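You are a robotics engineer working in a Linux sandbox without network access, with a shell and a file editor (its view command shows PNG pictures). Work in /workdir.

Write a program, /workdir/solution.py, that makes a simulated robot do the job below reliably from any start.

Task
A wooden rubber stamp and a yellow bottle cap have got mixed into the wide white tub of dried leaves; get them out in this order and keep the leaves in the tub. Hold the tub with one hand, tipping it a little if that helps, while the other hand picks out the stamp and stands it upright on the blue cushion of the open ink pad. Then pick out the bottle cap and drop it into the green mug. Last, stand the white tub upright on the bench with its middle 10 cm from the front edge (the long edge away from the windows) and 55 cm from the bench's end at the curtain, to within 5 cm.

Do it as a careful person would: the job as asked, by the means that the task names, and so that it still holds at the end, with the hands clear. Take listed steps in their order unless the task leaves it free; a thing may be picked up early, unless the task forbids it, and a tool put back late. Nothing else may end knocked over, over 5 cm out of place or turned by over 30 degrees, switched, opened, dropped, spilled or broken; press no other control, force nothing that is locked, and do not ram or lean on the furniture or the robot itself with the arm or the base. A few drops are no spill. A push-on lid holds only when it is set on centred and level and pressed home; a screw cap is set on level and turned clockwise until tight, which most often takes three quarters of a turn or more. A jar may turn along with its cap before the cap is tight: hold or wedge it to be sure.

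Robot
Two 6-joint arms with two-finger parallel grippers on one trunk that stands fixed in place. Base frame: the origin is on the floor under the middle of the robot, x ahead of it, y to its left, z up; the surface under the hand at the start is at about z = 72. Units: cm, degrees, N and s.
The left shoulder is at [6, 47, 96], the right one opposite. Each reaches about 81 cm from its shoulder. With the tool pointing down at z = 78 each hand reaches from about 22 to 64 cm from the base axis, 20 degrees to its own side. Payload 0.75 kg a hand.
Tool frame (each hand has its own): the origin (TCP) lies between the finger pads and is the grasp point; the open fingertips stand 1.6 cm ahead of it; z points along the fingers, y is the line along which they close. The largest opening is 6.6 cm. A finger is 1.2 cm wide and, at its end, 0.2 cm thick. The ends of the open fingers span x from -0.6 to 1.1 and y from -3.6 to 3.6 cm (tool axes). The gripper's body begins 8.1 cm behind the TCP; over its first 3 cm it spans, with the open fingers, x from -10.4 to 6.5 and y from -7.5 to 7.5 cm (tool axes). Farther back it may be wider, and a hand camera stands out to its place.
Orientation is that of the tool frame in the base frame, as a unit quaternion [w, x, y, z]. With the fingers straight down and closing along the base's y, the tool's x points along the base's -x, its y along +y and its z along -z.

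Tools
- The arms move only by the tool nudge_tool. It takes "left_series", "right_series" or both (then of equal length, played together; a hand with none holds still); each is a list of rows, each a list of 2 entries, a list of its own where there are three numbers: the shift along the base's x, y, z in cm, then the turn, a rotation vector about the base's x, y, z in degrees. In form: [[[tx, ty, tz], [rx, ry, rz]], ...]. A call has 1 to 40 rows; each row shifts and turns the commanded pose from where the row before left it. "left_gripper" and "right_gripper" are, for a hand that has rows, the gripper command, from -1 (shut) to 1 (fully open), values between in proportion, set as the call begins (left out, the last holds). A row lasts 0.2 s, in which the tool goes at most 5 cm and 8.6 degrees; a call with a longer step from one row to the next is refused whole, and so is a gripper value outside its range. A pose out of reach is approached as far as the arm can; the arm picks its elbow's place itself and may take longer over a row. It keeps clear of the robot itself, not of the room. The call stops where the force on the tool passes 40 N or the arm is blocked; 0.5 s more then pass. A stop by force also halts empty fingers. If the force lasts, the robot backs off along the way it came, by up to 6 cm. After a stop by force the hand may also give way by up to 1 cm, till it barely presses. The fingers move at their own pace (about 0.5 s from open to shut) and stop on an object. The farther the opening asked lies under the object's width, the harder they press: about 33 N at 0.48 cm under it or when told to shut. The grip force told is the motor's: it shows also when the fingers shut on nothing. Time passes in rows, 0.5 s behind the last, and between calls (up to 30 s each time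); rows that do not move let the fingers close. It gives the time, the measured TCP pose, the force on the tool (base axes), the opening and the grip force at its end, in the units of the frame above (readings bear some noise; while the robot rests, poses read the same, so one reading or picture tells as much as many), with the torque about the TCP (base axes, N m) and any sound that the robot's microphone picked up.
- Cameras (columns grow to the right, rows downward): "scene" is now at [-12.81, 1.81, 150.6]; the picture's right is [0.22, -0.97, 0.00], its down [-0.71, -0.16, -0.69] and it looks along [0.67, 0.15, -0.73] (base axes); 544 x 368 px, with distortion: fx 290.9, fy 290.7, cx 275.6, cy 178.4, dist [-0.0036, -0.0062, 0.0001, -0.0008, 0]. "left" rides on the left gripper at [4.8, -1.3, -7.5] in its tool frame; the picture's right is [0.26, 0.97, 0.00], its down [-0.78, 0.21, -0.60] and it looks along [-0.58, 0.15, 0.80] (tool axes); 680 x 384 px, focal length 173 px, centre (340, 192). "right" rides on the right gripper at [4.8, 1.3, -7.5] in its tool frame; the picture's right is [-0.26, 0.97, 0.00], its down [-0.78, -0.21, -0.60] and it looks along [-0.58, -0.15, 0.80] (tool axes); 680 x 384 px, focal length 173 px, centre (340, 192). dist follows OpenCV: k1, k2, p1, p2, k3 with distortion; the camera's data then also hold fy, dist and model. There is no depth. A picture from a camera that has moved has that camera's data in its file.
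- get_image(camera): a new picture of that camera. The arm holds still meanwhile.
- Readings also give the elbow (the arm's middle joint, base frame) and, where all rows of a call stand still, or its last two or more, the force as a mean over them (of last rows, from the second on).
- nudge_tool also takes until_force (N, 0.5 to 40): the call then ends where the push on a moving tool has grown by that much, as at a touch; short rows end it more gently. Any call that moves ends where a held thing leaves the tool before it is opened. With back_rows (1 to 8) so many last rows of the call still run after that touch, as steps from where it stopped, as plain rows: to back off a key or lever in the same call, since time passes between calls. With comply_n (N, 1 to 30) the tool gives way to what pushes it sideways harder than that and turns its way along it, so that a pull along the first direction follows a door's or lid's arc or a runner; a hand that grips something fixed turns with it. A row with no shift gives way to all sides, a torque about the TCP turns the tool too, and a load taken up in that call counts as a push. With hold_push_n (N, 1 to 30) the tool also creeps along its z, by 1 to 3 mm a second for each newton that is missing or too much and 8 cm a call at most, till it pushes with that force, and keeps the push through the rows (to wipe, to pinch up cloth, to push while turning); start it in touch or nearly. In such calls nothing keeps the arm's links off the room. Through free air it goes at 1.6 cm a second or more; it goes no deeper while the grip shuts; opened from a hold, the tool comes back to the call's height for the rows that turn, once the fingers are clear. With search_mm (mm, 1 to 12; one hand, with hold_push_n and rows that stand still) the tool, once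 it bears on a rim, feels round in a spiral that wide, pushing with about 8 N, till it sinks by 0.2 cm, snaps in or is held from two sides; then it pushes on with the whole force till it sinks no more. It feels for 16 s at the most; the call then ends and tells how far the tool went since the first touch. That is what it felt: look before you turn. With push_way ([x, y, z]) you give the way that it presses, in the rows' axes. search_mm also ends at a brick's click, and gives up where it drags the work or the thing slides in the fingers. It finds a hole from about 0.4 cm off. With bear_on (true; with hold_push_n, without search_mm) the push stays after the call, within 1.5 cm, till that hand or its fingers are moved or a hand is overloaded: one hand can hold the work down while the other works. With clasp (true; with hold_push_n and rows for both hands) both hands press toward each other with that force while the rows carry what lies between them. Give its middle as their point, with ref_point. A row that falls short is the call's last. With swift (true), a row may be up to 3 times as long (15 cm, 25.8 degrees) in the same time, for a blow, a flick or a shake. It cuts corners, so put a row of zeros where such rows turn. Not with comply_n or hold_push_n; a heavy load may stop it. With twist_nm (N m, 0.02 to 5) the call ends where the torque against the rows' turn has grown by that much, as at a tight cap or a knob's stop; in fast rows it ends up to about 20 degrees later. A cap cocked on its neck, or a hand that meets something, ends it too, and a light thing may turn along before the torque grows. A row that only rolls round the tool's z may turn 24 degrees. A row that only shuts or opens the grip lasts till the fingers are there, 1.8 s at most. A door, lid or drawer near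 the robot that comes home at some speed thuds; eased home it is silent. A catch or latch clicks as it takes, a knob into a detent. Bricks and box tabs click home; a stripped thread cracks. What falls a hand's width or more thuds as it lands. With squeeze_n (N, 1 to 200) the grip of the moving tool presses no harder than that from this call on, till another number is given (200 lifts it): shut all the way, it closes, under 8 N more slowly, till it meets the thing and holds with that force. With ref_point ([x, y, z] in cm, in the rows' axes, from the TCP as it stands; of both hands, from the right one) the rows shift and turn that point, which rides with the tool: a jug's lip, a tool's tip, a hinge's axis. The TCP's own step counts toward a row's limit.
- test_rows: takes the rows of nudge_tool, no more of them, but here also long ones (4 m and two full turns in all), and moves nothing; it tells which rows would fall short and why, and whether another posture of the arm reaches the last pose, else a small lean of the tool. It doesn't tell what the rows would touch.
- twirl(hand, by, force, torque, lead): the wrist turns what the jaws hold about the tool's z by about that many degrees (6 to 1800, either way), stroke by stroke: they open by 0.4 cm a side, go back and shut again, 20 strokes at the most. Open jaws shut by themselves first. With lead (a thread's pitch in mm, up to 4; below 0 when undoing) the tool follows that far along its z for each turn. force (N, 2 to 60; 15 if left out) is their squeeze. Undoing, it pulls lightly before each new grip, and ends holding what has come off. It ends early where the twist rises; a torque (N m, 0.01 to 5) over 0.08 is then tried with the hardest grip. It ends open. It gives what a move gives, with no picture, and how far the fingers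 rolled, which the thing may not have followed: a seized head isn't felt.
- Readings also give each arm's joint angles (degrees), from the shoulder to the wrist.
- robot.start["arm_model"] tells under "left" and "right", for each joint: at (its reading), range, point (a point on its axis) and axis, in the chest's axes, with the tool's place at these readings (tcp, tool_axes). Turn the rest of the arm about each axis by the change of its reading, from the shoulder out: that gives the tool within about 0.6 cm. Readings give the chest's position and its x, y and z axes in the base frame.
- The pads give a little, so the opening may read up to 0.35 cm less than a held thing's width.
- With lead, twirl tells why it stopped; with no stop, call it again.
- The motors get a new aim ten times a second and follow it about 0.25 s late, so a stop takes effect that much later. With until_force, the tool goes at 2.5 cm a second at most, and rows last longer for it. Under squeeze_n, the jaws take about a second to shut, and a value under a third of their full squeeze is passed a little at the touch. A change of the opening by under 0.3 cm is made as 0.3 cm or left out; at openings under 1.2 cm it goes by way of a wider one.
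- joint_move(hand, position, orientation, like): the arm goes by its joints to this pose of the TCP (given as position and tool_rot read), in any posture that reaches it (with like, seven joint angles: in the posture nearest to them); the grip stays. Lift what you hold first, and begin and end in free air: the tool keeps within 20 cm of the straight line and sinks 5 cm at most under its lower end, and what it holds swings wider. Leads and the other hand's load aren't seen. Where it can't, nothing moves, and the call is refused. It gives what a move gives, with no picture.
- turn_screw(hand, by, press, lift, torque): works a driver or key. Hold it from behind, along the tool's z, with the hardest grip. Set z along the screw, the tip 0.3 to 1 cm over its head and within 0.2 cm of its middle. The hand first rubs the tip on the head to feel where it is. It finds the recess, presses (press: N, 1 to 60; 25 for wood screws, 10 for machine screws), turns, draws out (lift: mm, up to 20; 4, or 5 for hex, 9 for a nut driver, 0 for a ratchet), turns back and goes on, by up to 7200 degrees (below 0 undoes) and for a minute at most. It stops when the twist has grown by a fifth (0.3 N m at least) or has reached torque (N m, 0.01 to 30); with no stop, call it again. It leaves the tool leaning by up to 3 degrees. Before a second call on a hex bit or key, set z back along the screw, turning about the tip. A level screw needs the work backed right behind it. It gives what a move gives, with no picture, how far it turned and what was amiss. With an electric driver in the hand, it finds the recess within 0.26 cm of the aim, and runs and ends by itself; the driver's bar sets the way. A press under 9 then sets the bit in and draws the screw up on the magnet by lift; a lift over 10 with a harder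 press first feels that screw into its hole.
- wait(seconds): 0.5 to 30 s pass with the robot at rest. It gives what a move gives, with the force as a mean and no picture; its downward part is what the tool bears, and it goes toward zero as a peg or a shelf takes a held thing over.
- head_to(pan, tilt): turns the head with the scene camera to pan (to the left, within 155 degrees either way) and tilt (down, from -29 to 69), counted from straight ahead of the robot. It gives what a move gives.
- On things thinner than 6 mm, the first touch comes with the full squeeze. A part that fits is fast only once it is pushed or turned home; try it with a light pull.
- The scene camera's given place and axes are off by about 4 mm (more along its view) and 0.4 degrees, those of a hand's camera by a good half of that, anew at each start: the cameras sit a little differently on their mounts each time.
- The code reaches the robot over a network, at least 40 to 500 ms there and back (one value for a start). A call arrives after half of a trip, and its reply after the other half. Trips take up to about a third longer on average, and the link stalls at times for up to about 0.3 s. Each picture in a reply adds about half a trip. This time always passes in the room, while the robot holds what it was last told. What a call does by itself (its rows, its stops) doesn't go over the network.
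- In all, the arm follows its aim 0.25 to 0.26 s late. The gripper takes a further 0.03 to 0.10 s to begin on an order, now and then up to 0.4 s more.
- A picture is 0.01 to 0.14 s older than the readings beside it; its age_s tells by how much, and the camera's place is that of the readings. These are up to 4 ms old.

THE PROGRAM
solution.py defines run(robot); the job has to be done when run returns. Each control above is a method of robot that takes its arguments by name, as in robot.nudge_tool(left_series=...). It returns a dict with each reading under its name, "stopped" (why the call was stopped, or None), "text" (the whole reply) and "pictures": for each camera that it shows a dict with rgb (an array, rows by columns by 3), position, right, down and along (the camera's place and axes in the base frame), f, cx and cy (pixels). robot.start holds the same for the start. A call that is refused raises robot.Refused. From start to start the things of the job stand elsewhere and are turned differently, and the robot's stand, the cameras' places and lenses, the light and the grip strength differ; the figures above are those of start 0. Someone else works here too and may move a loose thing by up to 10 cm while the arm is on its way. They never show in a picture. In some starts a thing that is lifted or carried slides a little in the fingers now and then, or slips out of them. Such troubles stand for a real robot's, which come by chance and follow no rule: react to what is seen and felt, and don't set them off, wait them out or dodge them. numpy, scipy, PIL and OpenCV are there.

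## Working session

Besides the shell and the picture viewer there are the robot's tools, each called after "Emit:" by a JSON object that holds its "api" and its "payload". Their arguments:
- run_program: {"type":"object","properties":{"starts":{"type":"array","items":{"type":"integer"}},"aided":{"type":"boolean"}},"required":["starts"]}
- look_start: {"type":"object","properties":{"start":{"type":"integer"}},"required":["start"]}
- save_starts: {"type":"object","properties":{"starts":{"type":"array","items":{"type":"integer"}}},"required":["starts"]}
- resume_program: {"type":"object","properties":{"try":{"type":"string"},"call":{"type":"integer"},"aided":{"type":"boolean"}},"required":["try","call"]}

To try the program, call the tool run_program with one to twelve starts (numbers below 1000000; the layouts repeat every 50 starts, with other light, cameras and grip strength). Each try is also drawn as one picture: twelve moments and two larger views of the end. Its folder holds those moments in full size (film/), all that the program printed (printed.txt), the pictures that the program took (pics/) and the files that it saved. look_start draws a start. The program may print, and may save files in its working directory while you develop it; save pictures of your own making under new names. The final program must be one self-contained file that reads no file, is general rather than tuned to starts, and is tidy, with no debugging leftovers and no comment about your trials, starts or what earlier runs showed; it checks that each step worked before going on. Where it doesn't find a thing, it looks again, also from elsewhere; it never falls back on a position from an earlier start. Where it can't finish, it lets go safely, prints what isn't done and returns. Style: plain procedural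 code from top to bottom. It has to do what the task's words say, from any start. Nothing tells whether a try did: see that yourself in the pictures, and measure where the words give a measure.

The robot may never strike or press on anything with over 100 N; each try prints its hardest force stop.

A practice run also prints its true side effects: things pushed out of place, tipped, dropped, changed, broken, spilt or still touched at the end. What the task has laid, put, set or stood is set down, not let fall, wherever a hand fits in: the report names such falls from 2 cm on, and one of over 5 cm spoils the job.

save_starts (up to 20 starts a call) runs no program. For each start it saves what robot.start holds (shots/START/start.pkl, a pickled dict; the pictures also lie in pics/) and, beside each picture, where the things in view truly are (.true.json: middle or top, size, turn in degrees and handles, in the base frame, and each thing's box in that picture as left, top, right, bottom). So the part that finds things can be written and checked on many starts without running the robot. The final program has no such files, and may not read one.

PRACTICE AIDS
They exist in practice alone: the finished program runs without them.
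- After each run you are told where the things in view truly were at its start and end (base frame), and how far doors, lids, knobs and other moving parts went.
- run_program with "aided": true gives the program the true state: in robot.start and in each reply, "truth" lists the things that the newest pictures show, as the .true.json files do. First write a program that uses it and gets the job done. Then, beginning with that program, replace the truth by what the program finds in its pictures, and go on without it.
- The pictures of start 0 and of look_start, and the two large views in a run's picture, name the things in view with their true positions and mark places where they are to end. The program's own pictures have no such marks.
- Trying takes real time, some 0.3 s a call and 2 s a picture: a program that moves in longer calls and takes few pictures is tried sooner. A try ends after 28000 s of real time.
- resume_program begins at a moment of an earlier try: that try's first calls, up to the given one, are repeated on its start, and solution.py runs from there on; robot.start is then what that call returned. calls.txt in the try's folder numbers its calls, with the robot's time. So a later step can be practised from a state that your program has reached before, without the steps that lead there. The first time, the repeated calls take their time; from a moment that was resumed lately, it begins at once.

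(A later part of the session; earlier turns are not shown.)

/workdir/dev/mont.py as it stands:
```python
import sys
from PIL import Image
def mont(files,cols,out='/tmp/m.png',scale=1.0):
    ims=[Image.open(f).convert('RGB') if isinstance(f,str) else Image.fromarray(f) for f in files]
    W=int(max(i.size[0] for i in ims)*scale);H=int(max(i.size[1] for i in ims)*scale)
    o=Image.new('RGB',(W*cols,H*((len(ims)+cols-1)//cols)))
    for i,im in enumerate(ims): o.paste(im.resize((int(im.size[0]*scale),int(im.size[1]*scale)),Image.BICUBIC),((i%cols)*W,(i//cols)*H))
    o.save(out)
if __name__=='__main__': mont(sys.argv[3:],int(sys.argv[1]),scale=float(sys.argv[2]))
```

```bash
cd /workdir && sed -n 1000,1574p solution.py
```

```text
                    for side in (-1, 1)]
    return view


def against_strip(job, view):
    """Mark the pixels of a view that look past the bench's dark strip, at the floor or the cardboard."""
    flat = (np.dstack(np.indices(view.rgb.shape[:2])[::-1]) - view.centre) / view.focal
    lines = np.dstack([flat, np.ones(flat.shape[:2])]) @ view.camera[:3, :3].T
    ground = place_of(view.camera) + lines * (view.camera[2, 3] - BENCH) / np.maximum(-lines[..., 2:], 0.01)
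    x, y, _ = np.moveaxis(ground, -1, 0)
    beyond = (x < job.front + 1) | (x > job.front + STRIP_DEPTH) | (y > job.end - 1)
    view.off_strip = beyond & (ground_under(job, x, y) == BENCH)
    return view


def learn_offsets(job, hand, seen, expected, doubt):
    """Correct the joint readings by a level thing of known height that the hand's camera saw.

    This is a Kalman step; `doubt` tells how well the thing's place, height and tilt are known.
    Gives the change of the hand's pose.
    """
    joints, before = joints_now(job, hand), pose_now(job, hand)
    tried = tool_pose(hand, joints + np.vstack([np.zeros(6), np.eye(6)])) @ inverse(before) @ seen
    values = np.hstack([place_of(tried), np.degrees(tried[:, :2, 2])])
    slopes, error = (values[1:] - values[0]).T, np.r_[expected, 0, 0] - values[0]
    drift = 0.15 + 0.012 * abs(joints - job.learnt_at[hand]) * (JOINT_DOUBT / 2)
    spread = job.spread[hand] + np.diag(drift ** 2)
    total = slopes @ spread @ slopes.T + np.diag(np.array(doubt)[[0, 0, 1, 2, 2]] ** 2)
    if error[:2] @ np.linalg.solve(total[:2, :2], error[:2]) > 12:   # the thing has been moved
        total[:2, :2] += 100 * np.eye(2)
    gain = spread @ slopes.T @ np.linalg.inv(total)
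    job.offset[hand] = job.offset[hand] + gain @ error
    job.spread[hand], job.learnt_at[hand] = spread - gain @ slopes @ spread, joints
    return pose_now(job, hand) @ inverse(before)


def update(job, name, pose):
    """Note where a thing stands now, level and turned as before; gives how far it has moved."""
    old = getattr(job, name)
    step = (place_of(pose) - place_of(old)) * (1, 1, 0)
    new = at(step) @ old
    if name == 'pad':
        new = new @ turn('z', wrap(yaw_of(pose) - yaw_of(old), 180))
    for thing in ('stamp', 'cap'):
        if name == 'tub' and in_tub(job, getattr(job, thing)):
            setattr(job, thing, at(step) @ getattr(job, thing))
    setattr(job, name, new)
    return norm(step)


def see(job, hand, name, least=0.37):
    """Take a view with a hand's camera and find the tub, the pad or the mug in it.

    The view tells where the thing was found, if it was, and how far it had moved.
    """
    view, expected = take_view(job, hand), place_of(getattr(job, name))
    for span in (3, 12):
        pose, share = find_outline(view, name, expected, span, by_hand=True)
        if share >= least:
            doubt = {'tub': (0.25, 0.05, 0.4), 'pad': (0.8, 0.15, 2.0), 'mug': (0.8, 0.2, 2.0)}[name]
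            change = learn_offsets(job, hand, pose, expected, doubt)
            view.camera, view.found = change @ view.camera, change @ pose
            view.moved = update(job, name, view.found)
            break
    return view


def survey(job, camera='scene'):
    """Look for the tub, the pad and the mug, near their last places first; gives the view."""
    view = take_view(job, camera)
    view.names = []
    for name in OUTLINES:
        old = getattr(job, name)
        nearby = [] if old is None else [(place_of(old), 13, 0.5)]
        anywhere = [((41, 0), (21, 50), 0.25 if name == 'pad' and not nearby else 0.55)]
        for around, span, enough in nearby + anywhere:
            pose, share = find_outline(view, name, np.array(around), span, camera != 'scene')
            if share >= enough:
                view.names.append(name)
                break
        pose = shift(*place_of(pose)[:2], BENCH + OUTLINES[name][2]) @ turn('z', yaw_of(pose))
        if name not in view.names or nearby and norm(place_of(pose) - place_of(old)) < 1.8:
            continue
        if name == 'pad':
            job.pad = with_lid(view, pose)
        elif name == 'mug':
            job.mug = with_handle(view, pose)
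        elif old is None:
            job.tub = pose
        else:
            update(job, name, pose)
    return view


def find_things(job, wanted):
    """With both hands out of the way, look until the wanted things have been seen.

    Gives the scene camera's last view.
    """
    for hand in HANDS:
        park(job, hand)
    missing = set(wanted)
    for pan in (0, 15, -15):
        job.state = job.robot.head_to(pan=pan, tilt=52)
        view = survey(job)
        missing -= set(view.names)
        if not missing:
            return view
    for hand in HANDS:
        travel(job, hand, plan_view(job, hand, np.array([33, 15 * SIDE[hand], BENCH]), 24))
        missing -= set(survey(job, hand).names)
        park(job, hand)
        if not missing:
            return view
    raise Unfinished('the ' + ' and the '.join(sorted(missing)) + ' could not be found')


def look_at(job, hand, name, distance, steep=20):
    """Bring a hand's camera over the tub, the pad or the mug, and find it; gives the view."""
    for attempt in range(4):
        target = place_of(getattr(job, name))
        travel(job, hand, plan_view(job, hand, target, distance + 3 * (attempt // 2), steep))
        view = see(job, hand, name)
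        if view.moved < 2.5:
            return view
        if view.found is None and attempt > 0:
            park(job, hand)
        survey(job)
    raise Unfinished('the ' + name + ' was not found from close by')


def brightness(view):
    return cv2.GaussianBlur(view.rgb[..., 0].astype(np.float32), (0, 0), 0.7)


def find_end(job, view):
    """The y of the bench's end at the curtain, where the floor shows beyond it."""
    x, y, _ = place_of(job.tub)
    xs, ys = np.arange(x - 22, x + 8, 0.5), np.arange(y + 30, y + 80, 0.25)
    for pan in (15, 30, 45):
        end, votes = first_step(top_view(view, brightness(view), xs, ys, BENCH), ys)
        if votes >= 10:
            return end
        job.state = job.robot.head_to(pan=pan, tilt=52)
        view = take_view(job, 'scene')
        job.state = job.robot.head_to(pan=0, tilt=52)
    raise Unfinished("the bench's end was not found")


def find_front(job):
    """The x of the bench's front edge, measured in a hand's view that also shows the tub."""
    first = 'left' if place_of(job.tub)[1] > 0 else 'right'
    for hand, back in ((first, 7), (OTHER[first], 7), (first, 12), (OTHER[first], 10)):
        set_fingers(job, hand, RIM_OPENING)
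        poses = (at(place_of(job.tub) - (back, 0, 0)) @ pointing(-80 * SIDE[hand], np.arange(12, 40, 4))
                 @ shift(-2.5, 0, -11))
        travel(job, hand, poses[(strain(hand, poses) < 0.3).argmax()])
        view = see(job, hand, 'tub')
        x, y, _ = place_of(job.tub)
        xs, ys = np.arange(x - 7, x - 40, -0.25), np.arange(y - 25, y + 25, 0.5)
        front, votes = first_step(top_view(view, brightness(view), xs, ys, BENCH).T, xs)
        if view.found is not None and votes >= 10:
            return front
        find_things(job, ['tub'])
    raise Unfinished("the bench's front edge was not found")


def ground_under(job, x, y):
    """The height of what a small thing rests on at a spot."""
    in_the_tub = np.hypot(x - job.tub[0, 3], y - job.tub[1, 3]) < TUB_RADIUS
    on_the_pad = (abs(place_of(inverse(job.pad) @ shift(x, y, 0))[..., :2]) < (5.5, 3.6)).all(-1)
    return BENCH + TUB_FLOOR * in_the_tub + CUSHION_HEIGHT * on_the_pad


def lying_cap(job, x, y):
    """The cap's pose at a spot: flat, but near the tub's wall it rides up and leans inward."""
    out = np.stack([x, y], -1) - place_of(job.tub)[:2]
    radius = norm(out) * (norm(out) < TUB_RADIUS)
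    rise, lean = (np.interp(radius, (2.5, 3.1, 3.9), values) for values in ((0, 0.9, 1.7), (0, 45, 72)))
    return (shift(x, y, ground_under(job, x, y) + CAP_HEIGHT / 2 + rise)
            @ turn('z', azimuth(out)) @ turn('y', -lean))


def fallen_stamp(job, x, y, heading, tilt, spin, gap):
    """The pose of a stamp that lies or leans with its middle over a spot and a gap below it."""
    pose = turn('z', heading) @ turn('y', tilt) @ turn('z', spin) @ shift(0, 0, 2.5)
    lowest = np.minimum(apply(pose, STAMP_POINTS)[..., 2].min(-1), pose[..., 2, 3] - KNOB_RADIUS)
    return shift(x, y, ground_under(job, x, y) + gap - lowest) @ pose


def nearest_thing(job, spot):
    return min(OUTLINES, key=lambda name: norm((place_of(getattr(job, name)) - spot)[:2]))


def find_cap(job, view, spot):
    """The cap's middle near a spot, as a level pose, or None."""
    fit = fit_solid([view], 'cap', lambda x, y: lying_cap(job, spot[0] + x, spot[1] + y), (4, 4),
                    in_leaves=in_tub(job, at(spot)))
    return at(place_of(fit.pose)) if fit.good else None


def find_stamp(job, hand, view, spot):
    """The stamp's pose near a spot, or None. One that may have fallen is seen from two sides."""
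    def standing(x, y, yaw):
        x, y = spot[0] + x, spot[1] + y
        return shift(x, y, ground_under(job, x, y) + KNOB_HEIGHT) @ turn('z', yaw)

    def fallen(x, y, heading, tilt, spin, gap):
        return fallen_stamp(job, spot[0] + x, spot[1] + y, heading, tilt + 60, spin, gap + 0.3)

    views, in_leaves = [], in_tub(job, at(spot))
    for second in (False, True):
        if second:
            travel(job, hand, plan_view(job, hand, np.r_[spot[:2], BENCH + 4], 13, steep=30, apart=12))
            view = see(job, hand, nearest_thing(job, spot))
        views.append(view if in_leaves else against_strip(job, view))
        fit = fit_solid(views, 'stamp', standing, (3.5, 3.5, 90), 1500, in_leaves=in_leaves)
        other = fit_solid(views, 'stamp', fallen, (3.5, 3.5, 180, 50, 90, 0.3), 6000, in_leaves=in_leaves)
        upright = fit.score > (0.88 if in_leaves else 0.8) * other.score or tilt_of(other.pose) < 15
        fit = fit if upright else other
        if not fit.good or upright and (in_leaves or fit.share > 0.75):
            break
    return fit.pose if fit.good else None


def inspect(job, hand, name, spot):
    """Look from above for the stamp or the cap near a spot; gives its pose or None."""
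    park(job, OTHER[hand])
    near = nearest_thing(job, spot)
    if near != 'mug' and norm((place_of(getattr(job, near)) - spot)[:2]) < TUB_RADIUS:
        spot = (spot - place_of(getattr(job, near))) * (near == 'pad')
        view = look_at(job, hand, near, 10 if near == 'tub' else 13)
        spot = spot + place_of(getattr(job, near))
    else:
        travel(job, hand, plan_view(job, hand, np.r_[spot[:2], BENCH + 4], 13))
        view = against_strip(job, see(job, hand, near))
        spot = patches(view, SOLIDS[name][0], np.r_[spot[:2], BENCH + 2], 5, 1.5)[0][0]
    return find_stamp(job, hand, view, spot) if name == 'stamp' else find_cap(job, view, spot)


def locate(job, hand, name):
    """Find the stamp or the cap where it was last, or else wherever the bench shows its colour."""
    last = getattr(job, name)
    pose = None if last is None else inspect(job, hand, name, place_of(last))
    if pose is None:
        setattr(job, name, None)
        view = against_strip(job, find_things(job, ['tub']))
        middle = np.array([job.front + STRIP_DEPTH / 2, 0, BENCH + 1.5])
        found = patches(view, SOLIDS[name][0], middle, (STRIP_DEPTH / 2, 52), 1.0, count=3)
        for spot in [spot for spot, amount in found if amount > 0.12] + [place_of(job.tub)]:
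            pose = inspect(job, hand if spot[1] * SIDE[hand] > -10 else OTHER[hand], name, spot)
            if pose is not None:
                break
    setattr(job, name, pose)
    return pose is not None


def refit(job, hand, name):
    """Correct the place of the stamp or the cap from close by; gives by how much, or None."""
    planned = place_of(getattr(job, name))
    view = see(job, hand, nearest_thing(job, planned))
    old = getattr(job, name)

    def pose_for(x, y, z):
        level = shift(x, y, 0) @ old if name == 'stamp' else lying_cap(job, old[0, 3] + x, old[1, 3] + y)
        return shift(0, 0, z) @ level

    span, in_leaves = 4.5 if name == 'cap' else 2.5, in_tub(job, old)
    fit = fit_solid([view if in_leaves else against_strip(job, view)], name, pose_for,
                    (span, span, 1 if view.found is None else 0.2), 1200, prior=10, in_leaves=in_leaves)
    if not fit.good:
        return None
    setattr(job, name, at(place_of(fit.pose) - place_of(old)) @ old)
    return norm(place_of(fit.pose) - planned)


# ----------------------------------------------------------------------------------- the tub

def take_hold(job, hand, grip):
    """Pinch the tub's wall; False if the tub is elsewhere than planned for, or was missed."""
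    planned = place_of(job.tub)
    park(job, OTHER[hand])
    set_fingers(job, hand, RIM_OPENING)
    survey(job)
    if norm(place_of(job.tub) - planned) > 2.5:
        return False
    travel(job, hand, plan_glance(job, hand, job.tub @ rim_grip(*grip), 'tub', 5))
    if see(job, hand, 'tub').found is None or norm(place_of(job.tub) - planned) > 2.5:
        return False
    if not travel(job, hand, job.tub @ rim_grip(*grip, 3.5)):
        return False
    see(job, hand, 'tub')
    if norm(place_of(job.tub) - planned) > 2.5:
        return False
    job.holder, job.grip = hand, grip
    target = job.tub @ rim_grip(*grip)
    move(job, hand, job.tub @ rim_grip(*grip, 3.3), pace=1.2, tolerance=0.3, corrections=1)
    if move(job, hand, target, pace=1.2) and is_at(job, hand, target, 1.2):
        rest(job, hand)
        for opening in (2.5, 1.85, 1.25):   # step by step, so that the light tub is not slapped
            set_fingers(job, hand, opening)
        set_fingers(job, hand, 0, squeeze=2)
        if 0.12 < set_fingers(job, hand, 0) < 1.5:
            return True
    let_go_of_tub(job)
    return False


def let_go_of_tub(job):
    hand, job.holder = job.holder, None
    if hand is not None:
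        set_fingers(job, hand, RIM_OPENING)
        raised = pose_now(job, hand) @ inverse(rim_grip(*job.grip)) @ rim_grip(*job.grip, 6)
        move(job, hand, raised, corrections=0)
        park(job, hand)


def carry_tub(job, end, yaw=None):
    """Carry the tub just above the bench to a spot and set it down there."""
    plan = min((plan_carry(job, hand, end, yaw) for hand in HANDS), key=lambda plan: plan.price)
    hand = plan.hand
    if not take_hold(job, hand, plan.grip):
        return
    start, held, lift = job.tub, rim_grip(*plan.grip), shift(0, 0, 0.9)
    tubs = tub_path(start, plan.end, plan.yaw, plan.bow, np.linspace(0, 1, 13))
    if move(job, hand, lift @ start @ held, pace=0.6, corrections=1) and sweep(job, hand, lift @ tubs @ held):
        move(job, hand, tubs[-1] @ held, pace=0.5, corrections=1)
    now = pose_now(job, hand) @ inverse(held)
    moved = shift(*place_of(now)[:2], place_of(start)[2]) @ turn('z', yaw_of(now)) @ inverse(start)
    for name in [name for name in SOLIDS if in_tub(job, getattr(job, name))] + ['tub']:
        setattr(job, name, moved @ getattr(job, name))
    let_go_of_tub(job)
    survey(job)


# ------------------------------------------------------------------- taking the stamp or the cap

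def prepare(job, hand, name, planner, with_hold, attempt):
    """Plan to take a thing and have the other hand hold the tub, if that is asked for.

    Gives the plan, or None if the tub was first moved to a handier place or nothing could be done.
    """
    plan = planner(job, hand, with_hold, False)
    if in_tub(job, getattr(job, name)) and plan.price > min(1.7 + attempt, PRICE_LIMIT - 1):
        better = planner(job, hand, with_hold, True)
        if better.price < min(plan.price - 0.8, PRICE_LIMIT):
            carry_tub(job, place_of(better.tub)[:2], better.yaw)
            return None
    if plan.price > PRICE_LIMIT or with_hold and not take_hold(job, OTHER[hand], plan.grip):
        return None
    return plan


def back_off(job, hand, name):
    """Draw the fingers back along themselves until they are clear of the stamp or the cap."""
    near = norm(place_of(pose_now(job, hand)) - place_of(getattr(job, name)))
    move(job, hand, pose_now(job, hand) @ shift(0, 0, -over(8 - near)), tolerance=1, corrections=0)


def pick(job, hand, name, planner, plan, squeeze):
    """Go to the stamp or the cap along the fingers, correcting by sight, and grip it.

    The grasp is planned anew until a look confirms it. Gives that plan, or None if nothing was gripped.
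    """
    set_fingers(job, hand, plan.opening)
    for distance in (8, 4.5, 4.5, 4.5):
        arrived = travel(job, hand, getattr(job, name) @ plan.grasp @ shift(0, 0, -distance))
        change = refit(job, hand, name) if arrived else None
        if change is None:
            break
        if distance < 5 and change < 0.45:
            target = getattr(job, name) @ plan.grasp
            arrived = move(job, hand, target, pace=1.0) and is_at(job, hand, target, 1.2)
            if arrived and set_fingers(job, hand, 0, squeeze) > 1:
                job.taken_at = pose_now(job, hand)
                return plan
            set_fingers(job, hand, plan.opening)
            break
        plan = planner(job, hand, False, False)
        if plan.price > PRICE_LIMIT:
            break
    back_off(job, hand, name)
    return None


def holds(job, hand):
    """Whether a hand still has what it took; the fingers shut when that slips out."""
    if opening_of(job, hand) < 1:
        job.load[hand] = NOTHING
    return len(job.load[hand]) > 0


def tip_off_leaves(job, hand, middle):
    poses = plan_tipping(job, hand, middle)
    if sweep(job, hand, poses):
        job.state = job.robot.wait(seconds=0.7)
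        sweep(job, hand, poses[::-1])


def release(job, hand, opening):
    set_fingers(job, hand, opening)
    job.load[hand] = NOTHING
    move(job, hand, pose_now(job, hand) @ shift(0, 0, -7), corrections=0)


# --------------------------------------------------------------------------------- the stamp

def grasp_in_hand(job, hand, grasp, spun=20):
    """Measure how the stamp hangs in the hand; gives the tool's pose in the stamp's frame.

    `spun` tells how far the stamp may have turned about its own axis.
    """
    tool, view = pose_now(job, hand), take_view(job, hand)

    def pose_for(x, y, z, swing, spin):
        return tool @ shift(x, y, z) @ turn('y', swing) @ inverse(grasp) @ turn('z', spin)

    rough = fit_solid([view], 'stamp', pose_for, (1.2, 0.3, 1.2, 40, spun), 2500, prior=25).pose
    fit = fit_solid([view], 'stamp', lambda x, y, z, *angles: rough @ shift(x, y, z) @ twist(*angles),
                    (0.5, 0.5, 0.5, 12, 12, 12), prior=25)
    if fit.share > 0.55:
        grasp = inverse(fit.pose) @ tool
        job.load[hand] = apply(inverse(grasp), STAMP_POINTS)
    return grasp


def stand_stamp(job, hand, grasp):
    """Lift the stamp, tip the leaves off it, take it to the cushion, set it down and let go."""
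    among_leaves = in_tub(job, job.stamp)
    job.stamp, job.load[hand] = None, apply(inverse(grasp), STAMP_POINTS)
    move(job, hand, shift(0, 0, STAMP_LIFT + 0.5) @ pose_now(job, hand), pace=1.2, tolerance=0.7)
    if among_leaves and holds(job, hand):
        tip_off_leaves(job, hand, place_of(pose_now(job, hand) @ inverse(grasp) @ shift(0, 0, -4.8)))
    for attempt in range(5):
        if not holds(job, hand):
            return
        grasp = grasp_in_hand(job, hand, grasp, 20 if attempt else 90)
        place = plan_placing(job, hand, grasp)
        travel(job, hand, plan_glance(job, hand, job.pad @ place @ grasp, 'pad', 4 + attempt))
        if see(job, hand, 'pad', 0.6 - 0.06 * attempt).moved > 3:
            survey(job)
            continue
        travel(job, hand, shift(0, 0, 3) @ job.pad @ place @ grasp)
        for height in (1.2, -0.4):
            if not holds(job, hand):
                return
            grasp = grasp_in_hand(job, hand, grasp)
            move(job, hand, shift(0, 0, height) @ job.pad @ place @ grasp, pace=1.0, corrections=1)
        if is_at(job, hand, job.pad @ place @ grasp, 1.5):
            job.stamp = pose_now(job, hand) @ inverse(grasp)
            release(job, hand, FULL_OPENING)
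            return
        move(job, hand, shift(0, 0, 4) @ pose_now(job, hand), corrections=0)
    raise Unfinished('the cushion could not be reached with the stamp')


def stands_on_cushion(job):
    corners = apply(inverse(job.pad) @ job.stamp, STAMP_PARTS[0])
    return tilt_of(job.stamp) < 1 and (abs(corners[:, :2]) < np.array(CUSHION_SIZE) / 2 + 0.2).all()


def put_stamp(job):
    hand = 'left' if place_of(job.pad)[1] > place_of(job.mug)[1] else 'right'
    for attempt in range(12):
        if not locate(job, hand, 'stamp'):
            raise Unfinished('the stamp was not found')
        if stands_on_cushion(job):
            return
        plan = prepare(job, hand, 'stamp', plan_stamp, in_tub(job, job.stamp), attempt)
        plan = plan and pick(job, hand, 'stamp', plan_stamp, plan, squeeze=200)
        if plan:
            stand_stamp(job, hand, plan.grasp)
        let_go_of_tub(job)
    raise Unfinished('the stamp could not be stood on the cushion')


# ----------------------------------------------------------------------------------- the cap

def drop_cap(job, hand):
    """Lift the cap and let it go just inside the mug, whose wall keeps it from springing off sideways.

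    False if it slipped out before.
    """
    among_leaves = in_tub(job, job.cap)
    job.cap, job.load[hand] = None, np.vstack([circle(CAP_RADIUS + 0.3, z, 8) for z in (0.8, 2)])
    move(job, hand, plan_lift(job, hand), pace=1.0, corrections=0)
    if among_leaves and holds(job, hand):
        tip_off_leaves(job, hand, apply(pose_now(job, hand), job.load[hand]).mean(0))
    for _ in range(4):
        if not holds(job, hand):
            return False
        look_at(job, hand, 'mug', 9)
        inside = plan_drop(job, hand)
        travel(job, hand, at(place_of(job.mug) + (0, 0, 3.5)) @ inside)
        if see(job, hand, 'mug').moved > 1.2:
            continue
        move(job, hand, at(place_of(job.mug)) @ inside, pace=1.0, corrections=1)
        if see(job, hand, 'mug').moved < 1.5 and is_at(job, hand, at(place_of(job.mug)) @ inside, 1.2):
            held = holds(job, hand)
            release(job, hand, opening_of(job, hand) + 0.6)
            return held
        move(job, hand, shift(0, 0, 5) @ pose_now(job, hand), corrections=0)
    raise Unfinished('the mug could not be reached with the cap')


def cap_in_mug(job, hand):
    view = look_at(job, hand, 'mug', 7, steep=4)
    amount = patches(view, 'shaded yellow', np.r_[place_of(job.mug)[:2], BENCH + 1.8], 3, 0.8)[0][1]
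    return amount > 0.1


def put_cap(job):
    hand = 'left' if place_of(job.mug)[1] > place_of(job.pad)[1] else 'right'
    job.cap = job.tub
    for attempt in range(12):
        if not locate(job, hand, 'cap'):
            if cap_in_mug(job, hand):
                return
            raise Unfinished('the cap was not found')
        with_hold = in_tub(job, job.cap) and attempt < 6
        plan = prepare(job, hand, 'cap', plan_cap, with_hold, attempt)
        plan = plan and pick(job, hand, 'cap', plan_cap, plan, squeeze=15)
        dropped = plan and drop_cap(job, hand)
        let_go_of_tub(job)
        if dropped and cap_in_mug(job, hand):
            return
    raise Unfinished('the cap could not be taken')


# ----------------------------------------------------------------------------------- the job

def put_tub(job):
    for attempt in range(6):
        find_things(job, ['tub'])
        if attempt > 0 and norm(place_of(job.tub)[:2] - job.goal) < min(1.5 + attempt, 3.5):
            return
        carry_tub(job, job.goal)
    raise Unfinished('the tub does not stand at its place')


def clear_hands(job):
    """Put back what a hand still holds, let go of the tub and take both hands away."""
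    for hand in HANDS:
        if len(job.load[hand]) and holds(job, hand):
            travel(job, hand, shift(0, 0, STAMP_LIFT) @ job.taken_at)
            move(job, hand, job.taken_at, pace=1.0)
            release(job, hand, CAP_OPENING)
    let_go_of_tub(job)
    for hand in HANDS:
        park(job, hand)


def run(robot):
    job = SimpleNamespace(robot=robot, state=robot.start, holder=None, grip=None, taken_at=None,
                          tub=None, pad=None, mug=None, stamp=None, cap=None, front=None, end=None, goal=None,
                          load={hand: NOTHING for hand in HANDS},
                          offset={hand: np.zeros(6) for hand in HANDS},
                          spread={hand: np.diag(JOINT_DOUBT ** 2) for hand in HANDS})
    job.aim = {hand: joints_read(job, hand) for hand in HANDS}
    job.learnt_at = dict(job.aim)
    job.eye = {hand: view_of(robot.start['pictures'][hand], inverse(read_pose(job, hand))) for hand in HANDS}
    to_do = ['stand the stamp on the cushion', 'drop the cap into the mug', 'stand the tub at its place',
             'check that the stamp still stands']
    try:
        job.end = find_end(job, find_things(job, OUTLINES))
        job.stamp = shift(0, 0, 1) @ job.tub
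        job.front = find_front(job)
        job.goal = np.array([job.front + GOAL_FROM_FRONT, job.end - GOAL_FROM_END])
        for step in (put_stamp, put_cap, put_tub, put_stamp):
            step(job)
            to_do.pop(0)
        print('Done: the stamp is on the cushion, the cap in the mug and the tub at its place.')
    except (Unfinished, robot.Refused) as trouble:
        print(f'Stopped, since {trouble}. Not done: ' + '; '.join(to_do) + '.')
    clear_hands(job)
```

Emit:
{"api": "run_program", "payload": {"starts": [93,95,96,52,57,64,69,71,78,84], "aided": false}}

```text
start 93: the program ran to its end; ended at 25 s after 14 calls; force stops 0; side effects: none; picture: runs/049_start93/film.png
truly, at the start (base frame, cm): leaf tub middle [49.6, -3.9, 74.8], turned -90.0 degrees; rubber stamp middle [50.7, -3.7, 76.3], turned -89.0 degrees; pad top [54.3, 24.1, 73.4], turned -10.0 degrees; lid middle [47.3, -4.0, 73.0], turned -90.0 degrees; mug middle [55.7, -27.1, 76.8], turned -178.0 degrees; packing bench top [63.5, -16.0, 72.0], turned -90.0 degrees; ink pad middle [55.0, 27.6, 72.8], turned -10.0 degrees
truly, at the end (base frame, cm): leaf tub middle [49.6, -3.9, 74.8], turned -90.0 degrees; rubber stamp middle [50.7, -3.7, 76.3], turned -89.0 degrees; pad top [54.3, 24.1, 73.4], turned -10.0 degrees; lid middle [47.3, -4.0, 73.0], turned -90.0 degrees; mug middle [55.7, -27.1, 76.8], turned -178.0 degrees; packing bench top [63.5, -16.0, 72.0], turned -90.0 degrees; ink pad middle [55.0, 27.6, 72.8], turned -10.0 degrees
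truly, parts that move: crimping iron jaw turns from 16 (shut) to 0 (open) degrees: 16 at the start, 16 to 16 on the way, 16 at the end
Stopped, since the mug could not be found. Not done: stand the stamp on the cushion; drop the cap into the mug; stand the tub at its place; check that the stamp still stands.

start 95: the program ran to its end; ended at 359 s after 172 calls; force stops 0; side effects: none; picture: runs/049_start95/film.png
truly, at the start (base frame, cm): leaf tub middle [44.6, 1.1, 74.8], turned -90.0 degrees; rubber stamp middle [45.6, 1.3, 76.3], turned -89.0 degrees; pad top [48.4, 23.1, 73.4], turned 49.0 degrees; lid middle [42.3, 1.0, 73.0], turned -90.0 degrees; mug middle [33.0, -14.0, 76.7], turned -36.0 degrees; packing bench top [58.5, -11.0, 72.0], turned -90.0 degrees; ink pad middle [45.7, 25.5, 72.8], turned 49.0 degrees; unsealed tea bag middle [59.9, 21.3, 72.5], its own corners [[62.1, 25.3, 72.6], [56.7, 24.6, 72.6], [57.7, 17.6, 72.5], [63.1, 18.4, 72.5]], 100% lying open; crimping iron jaw middle [60.1, 5.7, 73.5], turned to 16.0 degrees (shut 16.0, open 0.0); mini crimping iron middle [63.2, 3.8, 73.5], turned 93.0 degrees
truly, at the end (base frame, cm): leaf tub middle [32.6, -0.7, 74.8], turned -177.0 degrees; rubber stamp middle [48.8, 22.5, 77.3], turned -132.0 degrees; pad top [48.4, 23.1, 73.4], turned 49.0 degrees; lid middle [32.6, -13.3, 73.3], turned -83.0 degrees; mug middle [33.0, -14.0, 76.7], turned -36.0 degrees; packing bench top [58.5, -11.0, 72.0], turned -90.0 degrees; ink pad middle [45.7, 25.5, 72.8], turned 49.0 degrees; dried leaf middle [64.5, 44.8, 72.4], turned 15.0 degrees; dried leaf middle [65.2, 39.4, 72.4], turned -15.0 degrees; unsealed tea bag middle [59.9, 21.3, 72.5], its own corners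 [[62.1, 25.3, 72.6], [56.7, 24.6, 72.6], [57.7, 17.6, 72.5], [63.1, 18.4, 72.5]], 100% lying open; crimping iron cord middle [65.2, -39.0, 72.9]
truly, parts that move: crimping iron jaw turns from 16 (shut) to 0 (open) degrees: 16 at the start, 16 to 16 on the way, 16 at the end; scale lid turns from 0 (shut) to 180 (open) degrees: 180 at the start, 180 to 180 on the way, 180 at the end; scale power key slides from 0 (shut) to 2 (open) mm: -0 at the start, -0 to -0 on the way, -0 at the end; scale tare key slides from 0 (shut) to 2 (open) mm: -0 at the start, -0 to -0 on the way, -0 at the end; crimping iron switch slides from 0 (shut) to 7 (open) mm: 7 at the start, 7 to 7 on the way, 7 at the end
Done: the stamp is on the cushion, the cap in the mug and the tub at its place.

start 96: the program ran to its end; ended at 590 s after 271 calls; force stops 1, the hardest at 40 N; side effects: none; picture: runs/049_start96/film.png
truly, at the start (base frame, cm): leaf tub middle [44.6, 1.1, 74.8], turned -90.0 degrees; rubber stamp middle [45.6, 1.3, 76.3], turned -89.0 degrees; pad top [48.2, 28.1, 73.4], turned 152.0 degrees; lid middle [42.3, 1.0, 73.0], turned -90.0 degrees; mug middle [38.8, -15.6, 76.7], turned 130.0 degrees; packing bench top [58.5, -11.0, 72.0], turned -90.0 degrees; ink pad middle [46.5, 24.9, 72.8], turned 152.0 degrees; unsealed tea bag middle [59.9, 21.3, 72.5], its own corners [[62.1, 25.3, 72.6], [56.7, 24.6, 72.6], [57.7, 17.7, 72.5], [63.1, 18.4, 72.5]], 100% lying open; crimping iron jaw middle [60.1, 5.7, 73.5], turned to 16.0 degrees (shut 16.0, open 0.0); mini crimping iron middle [63.2, 3.8, 73.5], turned 93.0 degrees
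truly, at the end (base frame, cm): leaf tub middle [33.2, -0.6, 74.8], turned 136.0 degrees; rubber stamp middle [50.0, 29.6, 77.4], turned -30.0 degrees; pad top [48.6, 28.1, 73.4], turned 151.0 degrees; mug middle [38.8, -15.6, 76.7], turned 130.0 degrees; packing bench top [58.5, -11.0, 72.0], turned -90.0 degrees; ink pad middle [46.9, 24.9, 72.8], turned 151.0 degrees; crimping iron cord middle [65.3, -39.0, 72.9]; unsealed tea bag middle [59.9, 21.3, 72.5], its own corners [[62.1, 25.3, 72.6], [56.7, 24.6, 72.6], [57.7, 17.7, 72.5], [63.1, 18.4, 72.5]], 100% lying open; leaf sack middle [72.7, -25.7, 90.8], turned -90.0 degrees
truly, parts that move: crimping iron jaw turns from 16 (shut) to 0 (open) degrees: 16 at the start, 16 to 16 on the way, 16 at the end; scale lid turns from 0 (shut) to 180 (open) degrees: 180 at the start, 180 to 180 on the way, 180 at the end; scale power key slides from 0 (shut) to 2 (open) mm: -0 at the start, -0 to -0 on the way, -0 at the end; scale tare key slides from 0 (shut) to 2 (open) mm: -0 at the start, -0 to -0 on the way, -0 at the end; crimping iron switch slides from 0 (shut) to 7 (open) mm: 7 at the start, 7 to 7 on the way, 7 at the end
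Stopped, since the cushion could not be reached with the stamp. Not done: check that the stamp still stands.

start 52: the program ran to its end; ended at 390 s after 209 calls; force stops 0; side effects: none; picture: runs/049_start52/film.png
truly, at the start (base frame, cm): leaf tub middle [39.6, -3.9, 74.8], turned -90.0 degrees; rubber stamp middle [40.6, -3.7, 76.3], turned -89.0 degrees; pad top [29.4, 22.4, 73.4], turned -36.0 degrees; lid middle [37.3, -4.0, 73.0], turned -90.0 degrees; mug middle [37.5, -31.9, 76.7], turned -118.0 degrees; packing bench top [53.5, -16.0, 72.0], turned -90.0 degrees; ink pad middle [31.5, 25.3, 72.8], turned -36.0 degrees; leaf sack middle [67.7, -30.7, 90.8], turned -90.0 degrees; crimping iron jaw middle [55.1, 0.7, 73.5], turned to 16.0 degrees (shut 16.0, open 0.0); mini crimping iron middle [58.2, -1.2, 73.5], turned 93.0 degrees; unsealed tea bag middle [54.9, 16.3, 72.5], its own corners [[57.1, 20.3, 72.6], [51.7, 19.6, 72.6], [52.7, 12.6, 72.5], [58.1, 13.4, 72.5]], 100% lying open; scale lid middle [65.8, -7.7, 73.9], turned to 180.0 degrees (shut 0.0, open 180.0); pocket scale middle [66.4, -1.7, 73.2], turned -96.0 degrees; crimping iron cord middle [60.2, -44.0, 72.9]
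truly, at the end (base frame, cm): leaf tub middle [28.9, -5.9, 74.8], turned -175.0 degrees; rubber stamp middle [29.0, 22.3, 77.3], turned -35.0 degrees; pad top [29.4, 22.4, 73.4], turned -36.0 degrees; mug middle [37.5, -31.9, 76.7], turned -118.0 degrees; packing bench top [53.5, -16.0, 72.0], turned -90.0 degrees; ink pad middle [31.5, 25.3, 72.8], turned -36.0 degrees; crimping iron cord middle [60.2, -44.0, 72.9]; leaf sack middle [67.7, -30.7, 90.8], turned -90.0 degrees; unsealed tea bag middle [54.9, 16.3, 72.5], its own corners [[57.1, 20.3, 72.6], [51.7, 19.6, 72.6], [52.7, 12.6, 72.5], [58.1, 13.4, 72.5]], 100% lying open
truly, parts that move: crimping iron jaw turns from 16 (shut) to 0 (open) degrees: 16 at the start, 16 to 16 on the way, 16 at the end; scale lid turns from 0 (shut) to 180 (open) degrees: 180 at the start, 180 to 180 on the way, 180 at the end; scale power key slides from 0 (shut) to 2 (open) mm: -0 at the start, -0 to -0 on the way, -0 at the end; scale tare key slides from 0 (shut) to 2 (open) mm: -0 at the start, -0 to -0 on the way, -0 at the end; crimping iron switch slides from 0 (shut) to 7 (open) mm: 7 at the start, 7 to 7 on the way, 7 at the end
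Done: the stamp is on the cushion, the cap in the mug and the tub at its place.

start 57: the program ran to its end; ended at 446 s after 202 calls; force stops 0; side effects: none; picture: runs/049_start57/film.png
truly, at the start (base frame, cm): leaf tub middle [44.6, 1.1, 74.8], turned -90.0 degrees; rubber stamp middle [45.6, 1.3, 76.3], turned -89.0 degrees; pad top [30.2, 23.0, 73.4], turned -15.0 degrees; lid middle [42.3, 1.0, 73.0], turned -90.0 degrees; mug middle [28.4, -15.6, 76.7], turned 76.0 degrees; packing bench top [58.5, -11.0, 72.0], turned -90.0 degrees; ink pad middle [31.1, 26.5, 72.8], turned -15.0 degrees; crimping iron jaw middle [60.1, 5.7, 73.5], turned to 16.0 degrees (shut 16.0, open 0.0); unsealed tea bag middle [59.9, 21.3, 72.5], its own corners [[62.1, 25.3, 72.6], [56.7, 24.6, 72.6], [57.7, 17.6, 72.5], [63.1, 18.4, 72.5]], 100% lying open; mini crimping iron middle [63.2, 3.8, 73.5], turned 93.0 degrees
truly, at the end (base frame, cm): leaf tub middle [33.1, -0.5, 74.8], turned -179.0 degrees; rubber stamp middle [29.9, 22.9, 77.3], turned -19.0 degrees; pad top [30.2, 23.0, 73.4], turned -15.0 degrees; mug middle [28.4, -15.6, 76.7], turned 76.0 degrees; packing bench top [58.5, -11.0, 72.0], turned -90.0 degrees; ink pad middle [31.1, 26.5, 72.8], turned -15.0 degrees; unsealed tea bag middle [59.9, 21.3, 72.5], its own corners [[62.1, 25.3, 72.6], [56.7, 24.6, 72.6], [57.7, 17.6, 72.5], [63.1, 18.4, 72.5]], 100% lying open; crimping iron cord middle [65.2, -39.0, 72.9]
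truly, parts that move: crimping iron jaw turns from 16 (shut) to 0 (open) degrees: 16 at the start, 16 to 16 on the way, 16 at the end; scale lid turns from 0 (shut) to 180 (open) degrees: 180 at the start, 180 to 180 on the way, 180 at the end; crimping iron switch slides from 0 (shut) to 7 (open) mm: 7 at the start, 7 to 7 on the way, 7 at the end; scale power key slides from 0 (shut) to 2 (open) mm: -0 at the start, -0 to -0 on the way, -0 at the end; scale tare key slides from 0 (shut) to 2 (open) mm: -0 at the start, -0 to -0 on the way, -0 at the end
Done: the stamp is on the cushion, the cap in the mug and the tub at its place.

start 64: the program ran to its end; ended at 360 s after 170 calls; force stops 0; side effects: none; picture: runs/049_start64/film.png
truly, at the start (base frame, cm): leaf tub middle [39.6, 6.1, 74.8], turned -90.0 degrees; rubber stamp middle [40.6, 6.3, 76.3], turned -89.0 degrees; pad top [30.7, 21.1, 73.4], turned 16.0 degrees; lid middle [37.3, 6.0, 73.0], turned -90.0 degrees; mug middle [26.3, -9.5, 76.7], turned 142.0 degrees; packing bench top [53.5, -6.0, 72.0], turned -90.0 degrees; ink pad middle [29.7, 24.6, 72.8], turned 16.0 degrees; leaf sack middle [67.7, -20.7, 90.8], turned -90.0 degrees; crimping iron jaw middle [55.1, 10.7, 73.5], turned to 16.0 degrees (shut 16.0, open 0.0); unsealed tea bag middle [54.9, 26.3, 72.5], its own corners [[57.1, 30.3, 72.6], [51.7, 29.6, 72.6], [52.7, 22.7, 72.5], [58.1, 23.4, 72.5]], 100% lying open; mini crimping iron middle [58.2, 8.8, 73.5], turned 93.0 degrees; scale lid middle [65.8, 2.3, 73.9], turned to 180.0 degrees (shut 0.0, open 180.0)
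truly, at the end (base frame, cm): leaf tub middle [29.5, 5.2, 74.8], turned -174.0 degrees; rubber stamp middle [30.6, 20.8, 77.3], turned -162.0 degrees; pad top [30.7, 21.1, 73.4], turned 16.0 degrees; mug middle [26.3, -9.5, 76.7], turned 142.0 degrees; packing bench top [53.5, -6.0, 72.0], turned -90.0 degrees; ink pad middle [29.7, 24.6, 72.8], turned 16.0 degrees; unsealed tea bag middle [54.9, 26.3, 72.5], its own corners [[57.1, 30.3, 72.6], [51.7, 29.6, 72.6], [52.7, 22.7, 72.5], [58.1, 23.4, 72.5]], 100% lying open; crimping iron cord middle [60.3, -34.0, 72.9]; dried leaf middle [59.5, 49.8, 72.4], turned 15.0 degrees; leaf sack middle [67.7, -20.7, 90.8], turned -90.0 degrees; crimping iron plug middle [60.0, -65.5, 76.4], turned -180.0 degrees
truly, parts that move: crimping iron jaw turns from 16 (shut) to 0 (open) degrees: 16 at the start, 16 to 16 on the way, 16 at the end; scale lid turns from 0 (shut) to 180 (open) degrees: 180 at the start, 180 to 180 on the way, 180 at the end; scale power key slides from 0 (shut) to 2 (open) mm: -0 at the start, -0 to -0 on the way, -0 at the end; scale tare key slides from 0 (shut) to 2 (open) mm: -0 at the start, -0 to -0 on the way, -0 at the end; crimping iron switch slides from 0 (shut) to 7 (open) mm: 7 at the start, 7 to 7 on the way, 7 at the end
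Done: the stamp is on the cushion, the cap in the mug and the tub at its place.

start 69: the program ran to its end; ended at 394 s after 215 calls; force stops 0; side effects: none; picture: runs/049_start69/film.png
truly, at the start (base frame, cm): leaf tub middle [44.6, -3.9, 74.8], turned -90.0 degrees; rubber stamp middle [45.6, -3.7, 76.3], turned -89.0 degrees; pad top [38.9, 18.6, 73.4], turned -29.0 degrees; lid middle [42.3, -4.0, 73.0], turned -90.0 degrees; mug middle [35.5, -21.2, 76.7], turned -33.0 degrees; packing bench top [58.5, -16.0, 72.0], turned -90.0 degrees; ink pad middle [40.6, 21.8, 72.8], turned -29.0 degrees; crimping iron jaw middle [60.1, 0.7, 73.5], turned to 16.0 degrees (shut 16.0, open 0.0); mini crimping iron middle [63.2, -1.2, 73.5], turned 93.0 degrees
truly, at the end (base frame, cm): leaf tub middle [33.6, -4.7, 74.8], turned 133.0 degrees; rubber stamp middle [39.4, 18.3, 77.3], turned -28.0 degrees; pad top [38.9, 18.6, 73.4], turned -29.0 degrees; mug middle [41.9, -20.7, 76.7], turned -35.0 degrees; packing bench top [58.5, -16.0, 72.0], turned -90.0 degrees; ink pad middle [40.6, 21.8, 72.8], turned -29.0 degrees; crimping iron cord middle [65.2, -44.0, 72.9]; leaf sack middle [72.7, -30.7, 90.8], turned -90.0 degrees; unsealed tea bag middle [59.9, 16.3, 72.5], its own corners [[62.1, 20.3, 72.6], [56.7, 19.6, 72.6], [57.7, 12.6, 72.5], [63.1, 13.4, 72.5]], 100% lying open
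truly, parts that move: crimping iron jaw turns from 16 (shut) to 0 (open) degrees: 16 at the start, 16 to 16 on the way, 16 at the end; scale lid turns from 0 (shut) to 180 (open) degrees: 180 at the start, 180 to 180 on the way, 180 at the end; scale power key slides from 0 (shut) to 2 (open) mm: -0 at the start, -0 to -0 on the way, -0 at the end; scale tare key slides from 0 (shut) to 2 (open) mm: -0 at the start, -0 to -0 on the way, -0 at the end; crimping iron switch slides from 0 (shut) to 7 (open) mm: 7 at the start, 7 to 7 on the way, 7 at the end
Done: the stamp is on the cushion, the cap in the mug and the tub at its place.

start 71: the program ran to its end; ended at 404 s after 201 calls; force stops 0; side effects: none; picture: runs/049_start71/film.png
truly, at the start (base frame, cm): leaf tub middle [49.6, 6.1, 74.8], turned -90.0 degrees; rubber stamp middle [50.6, 6.3, 76.3], turned -89.0 degrees; pad top [34.2, 28.5, 73.4], turned -49.0 degrees; lid middle [47.3, 6.0, 73.0], turned -90.0 degrees; mug middle [53.8, -21.4, 76.7], turned -179.0 degrees; packing bench top [63.5, -6.0, 72.0], turned -90.0 degrees; ink pad middle [36.9, 30.9, 72.8], turned -49.0 degrees; unsealed tea bag middle [64.9, 26.3, 72.5], its own corners [[67.1, 30.3, 72.6], [61.7, 29.6, 72.6], [62.7, 22.6, 72.5], [68.1, 23.4, 72.5]], 100% lying open
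truly, at the end (base frame, cm): leaf tub middle [38.3, 6.7, 74.8], turned -152.0 degrees; rubber stamp middle [34.4, 27.9, 77.3], turned -52.0 degrees; pad top [34.2, 28.5, 73.4], turned -49.0 degrees; mug middle [53.8, -21.4, 76.7], turned -179.0 degrees; packing bench top [63.5, -6.0, 72.0], turned -90.0 degrees; ink pad middle [36.9, 30.9, 72.8], turned -49.0 degrees; unsealed tea bag middle [64.9, 26.3, 72.5], its own corners [[67.1, 30.3, 72.6], [61.7, 29.6, 72.6], [62.7, 22.6, 72.5], [68.1, 23.4, 72.5]], 100% lying open
truly, parts that move: crimping iron jaw turns from 16 (shut) to 0 (open) degrees: 16 at the start, 16 to 16 on the way, 16 at the end; scale lid turns from 0 (shut) to 180 (open) degrees: 180 at the start, 180 to 180 on the way, 180 at the end; scale power key slides from 0 (shut) to 2 (open) mm: -0 at the start, -0 to -0 on the way, -0 at the end; scale tare key slides from 0 (shut) to 2 (open) mm: -0 at the start, -0 to -0 on the way, -0 at the end; crimping iron switch slides from 0 (shut) to 7 (open) mm: 7 at the start, 7 to 7 on the way, 7 at the end
Done: the stamp is on the cushion, the cap in the mug and the tub at its place.

start 78: the program ran to its end; ended at 366 s after 203 calls; force stops 0; side effects: none; picture: runs/049_start78/film.png
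truly, at the start (base frame, cm): leaf tub middle [44.6, -3.9, 74.8], turned -90.0 degrees; rubber stamp middle [45.6, -3.7, 76.3], turned -89.0 degrees; pad top [40.8, 19.9, 73.4], turned 87.0 degrees; lid middle [42.3, -4.0, 73.0], turned -90.0 degrees; mug middle [33.3, -28.4, 76.7], turned -97.0 degrees; packing bench top [58.5, -16.0, 72.0], turned -90.0 degrees; ink pad middle [37.2, 20.1, 72.8], turned 87.0 degrees; unsealed tea bag middle [59.9, 16.3, 72.5], its own corners [[62.1, 20.3, 72.6], [56.7, 19.6, 72.6], [57.7, 12.6, 72.5], [63.1, 13.4, 72.5]], 100% lying open; crimping iron jaw middle [60.1, 0.7, 73.5], turned to 16.0 degrees (shut 16.0, open 0.0); mini crimping iron middle [63.2, -1.2, 73.5], turned 93.0 degrees
truly, at the end (base frame, cm): leaf tub middle [33.1, -4.9, 74.8], turned -148.0 degrees; rubber stamp middle [41.4, 19.1, 77.3], turned -95.0 degrees; pad top [40.8, 19.8, 73.4], turned 87.0 degrees; lid middle [33.5, -25.5, 74.2], turned 10.0 degrees; mug middle [33.3, -28.4, 76.7], turned -97.0 degrees; packing bench top [58.5, -16.0, 72.0], turned -90.0 degrees; ink pad middle [37.2, 20.1, 72.8], turned 87.0 degrees; crimping iron cord middle [65.2, -44.0, 72.9]; leaf sack middle [72.7, -30.7, 90.8], turned -90.0 degrees; unsealed tea bag middle [59.9, 16.3, 72.5], its own corners [[62.1, 20.3, 72.6], [56.7, 19.6, 72.6], [57.7, 12.6, 72.5], [63.1, 13.4, 72.5]], 100% lying open
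truly, parts that move: crimping iron jaw turns from 16 (shut) to 0 (open) degrees: 16 at the start, 16 to 16 on the way, 16 at the end; scale lid turns from 0 (shut) to 180 (open) degrees: 180 at the start, 180 to 180 on the way, 180 at the end; scale power key slides from 0 (shut) to 2 (open) mm: -0 at the start, -0 to -0 on the way, -0 at the end; scale tare key slides from 0 (shut) to 2 (open) mm: -0 at the start, -0 to -0 on the way, -0 at the end; crimping iron switch slides from 0 (shut) to 7 (open) mm: 7 at the start, 7 to 7 on the way, 7 at the end
Done: the stamp is on the cushion, the cap in the mug and the tub at its place.

start 84: the program ran to its end; ended at 399 s after 199 calls; force stops 0; side effects: none; picture: runs/049_start84/film.png
truly, at the start (base frame, cm): leaf tub middle [44.6, 1.1, 74.8], turned -90.0 degrees; rubber stamp middle [45.6, 1.3, 76.3], turned -89.0 degrees; pad top [33.7, 30.6, 73.4], turned -54.0 degrees; lid middle [42.3, 1.0, 73.0], turned -90.0 degrees; mug middle [43.9, -29.9, 76.7], turned -170.0 degrees; packing bench top [58.5, -11.0, 72.0], turned -90.0 degrees; ink pad middle [36.6, 32.7, 72.8], turned -54.0 degrees; unsealed tea bag middle [59.9, 21.3, 72.5], its own corners [[62.1, 25.3, 72.6], [56.7, 24.6, 72.6], [57.7, 17.6, 72.5], [63.1, 18.4, 72.5]], 100% lying open; crimping iron jaw middle [60.1, 5.7, 73.5], turned to 16.0 degrees (shut 16.0, open 0.0)
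truly, at the end (base frame, cm): leaf tub middle [32.4, -0.6, 74.8], turned -165.0 degrees; rubber stamp middle [33.8, 29.9, 77.3], turned -53.0 degrees; pad top [33.7, 30.6, 73.4], turned -54.0 degrees; mug middle [43.9, -29.9, 76.7], turned -170.0 degrees; packing bench top [58.5, -11.0, 72.0], turned -90.0 degrees; ink pad middle [36.6, 32.7, 72.8], turned -54.0 degrees; crimping iron cord middle [65.2, -39.0, 72.9]; unsealed tea bag middle [59.9, 21.3, 72.5], its own corners [[62.1, 25.3, 72.6], [56.7, 24.6, 72.6], [57.7, 17.6, 72.5], [63.1, 18.4, 72.5]], 100% lying open
truly, parts that move: crimping iron jaw turns from 16 (shut) to 0 (open) degrees: 16 at the start, 16 to 16 on the way, 16 at the end; scale lid turns from 0 (shut) to 180 (open) degrees: 180 at the start, 180 to 180 on the way, 180 at the end; scale power key slides from 0 (shut) to 2 (open) mm: -0 at the start, -0 to -0 on the way, -0 at the end; scale tare key slides from 0 (shut) to 2 (open) mm: -0 at the start, -0 to -0 on the way, -0 at the end; crimping iron switch slides from 0 (shut) to 7 (open) mm: 7 at the start, 7 to 7 on the way, 7 at the end
Done: the stamp is on the cushion, the cap in the mug and the tub at its place.
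```

```bash
cd /workdir && cat runs/049_start93/calls.txt | cut -c1-200 && ls runs/049_start93/pics && cat dev/pm.py && tail -n 75 runs/049_start96/calls.txt | cut -c1-170
```

```text
1 3.2 s nudge_tool
2 5.8 s nudge_tool
3 7.2 s head_to
4 7.3 s get_image
5 9.2 s head_to
6 9.4 s get_image
7 11.3 s head_to
8 11.5 s get_image
9 14.6 s nudge_tool
10 14.7 s get_image
11 18.2 s nudge_tool
12 21.0 s nudge_tool
13 21.1 s get_image
14 24.6 s nudge_tool
000_left.json
000_left.png
000_right.json
000_right.png
000_scene.json
000_scene.png
005_scene.json
005_scene.png
007_scene.json
007_scene.png
009_scene.json
009_scene.png
011_left.json
011_left.png
015_right.json
015_right.png
import sys,glob,json,cv2,numpy as np,os; sys.path.insert(0,'/workdir/dev')
from mont import mont
d='/workdir/runs/'+sys.argv[1]+'/pics/'; a,b=int(sys.argv[2]),int(sys.argv[3]); ims=[]
for f in sorted(glob.glob(d+'*.png')):
    n=int(os.path.basename(f)[:3])
    if a<=n<=b:
        im=cv2.imread(f)[...,::-1].copy(); j=json.load(open(f[:-3]+'json'))
        cv2.putText(im,'%d %s'%(n,np.round(j['position'],1)),(4,378 if len(im)>370 else 360),0,0.7,(255,255,0),2); ims.append(im)
mont(ims,int(sys.argv[4]) if len(sys.argv)>4 else 3,scale=float(sys.argv[5]) if len(sys.argv)>5 else .75)
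197 431.1 s nudge_tool
198 432.6 s nudge_tool
199 435.1 s nudge_tool
200 437.0 s nudge_tool
201 438.4 s nudge_tool
202 440.8 s nudge_tool
203 442.6 s nudge_tool
204 447.5 s nudge_tool
205 448.8 s nudge_tool
206 449.2 s get_image
207 451.2 s head_to
208 451.6 s get_image
209 455.8 s nudge_tool
210 457.0 s nudge_tool
211 457.4 s get_image
212 461.8 s nudge_tool
213 464.3 s nudge_tool
214 464.6 s get_image
215 467.6 s nudge_tool
216 468.0 s get_image
217 471.0 s nudge_tool
218 472.2 s nudge_tool
219 473.7 s nudge_tool
220 476.4 s nudge_tool
221 476.8 s get_image
222 485.9 s nudge_tool
223 487.1 s nudge_tool
224 487.5 s get_image
225 488.5 s get_image
226 489.5 s get_image
227 494.3 s nudge_tool
228 495.5 s nudge_tool
229 495.9 s get_image
230 496.9 s get_image
231 497.9 s get_image
232 504.5 s nudge_tool
233 504.8 s get_image
234 511.7 s nudge_tool
235 512.0 s get_image
236 514.3 s nudge_tool
237 514.7 s get_image
238 517.0 s nudge_tool
239 518.6 s nudge_tool
240 519.0 s get_image
241 523.6 s nudge_tool
242 524.0 s get_image
243 530.6 s nudge_tool
244 531.7 s nudge_tool
245 532.8 s nudge_tool
246 533.1 s get_image
247 535.0 s nudge_tool
248 536.3 s nudge_tool
249 536.6 s get_image
250 538.5 s nudge_tool
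251 539.9 s nudge_tool
252 541.5 s nudge_tool
253 541.9 s get_image
254 546.3 s nudge_tool
255 546.6 s get_image
256 553.3 s nudge_tool
257 554.4 s nudge_tool
258 555.4 s nudge_tool
259 555.8 s get_image
260 557.6 s nudge_tool
261 558.9 s nudge_tool
262 559.2 s get_image
263 561.5 s nudge_tool
264 563.1 s nudge_tool
265 572.6 s nudge_tool
266 577.5 s nudge_tool
267 580.4 s nudge_tool
268 582.2 s nudge_tool
269 584.3 s nudge_tool
270 588.2 s nudge_tool
271 589.4 s nudge_tool
```

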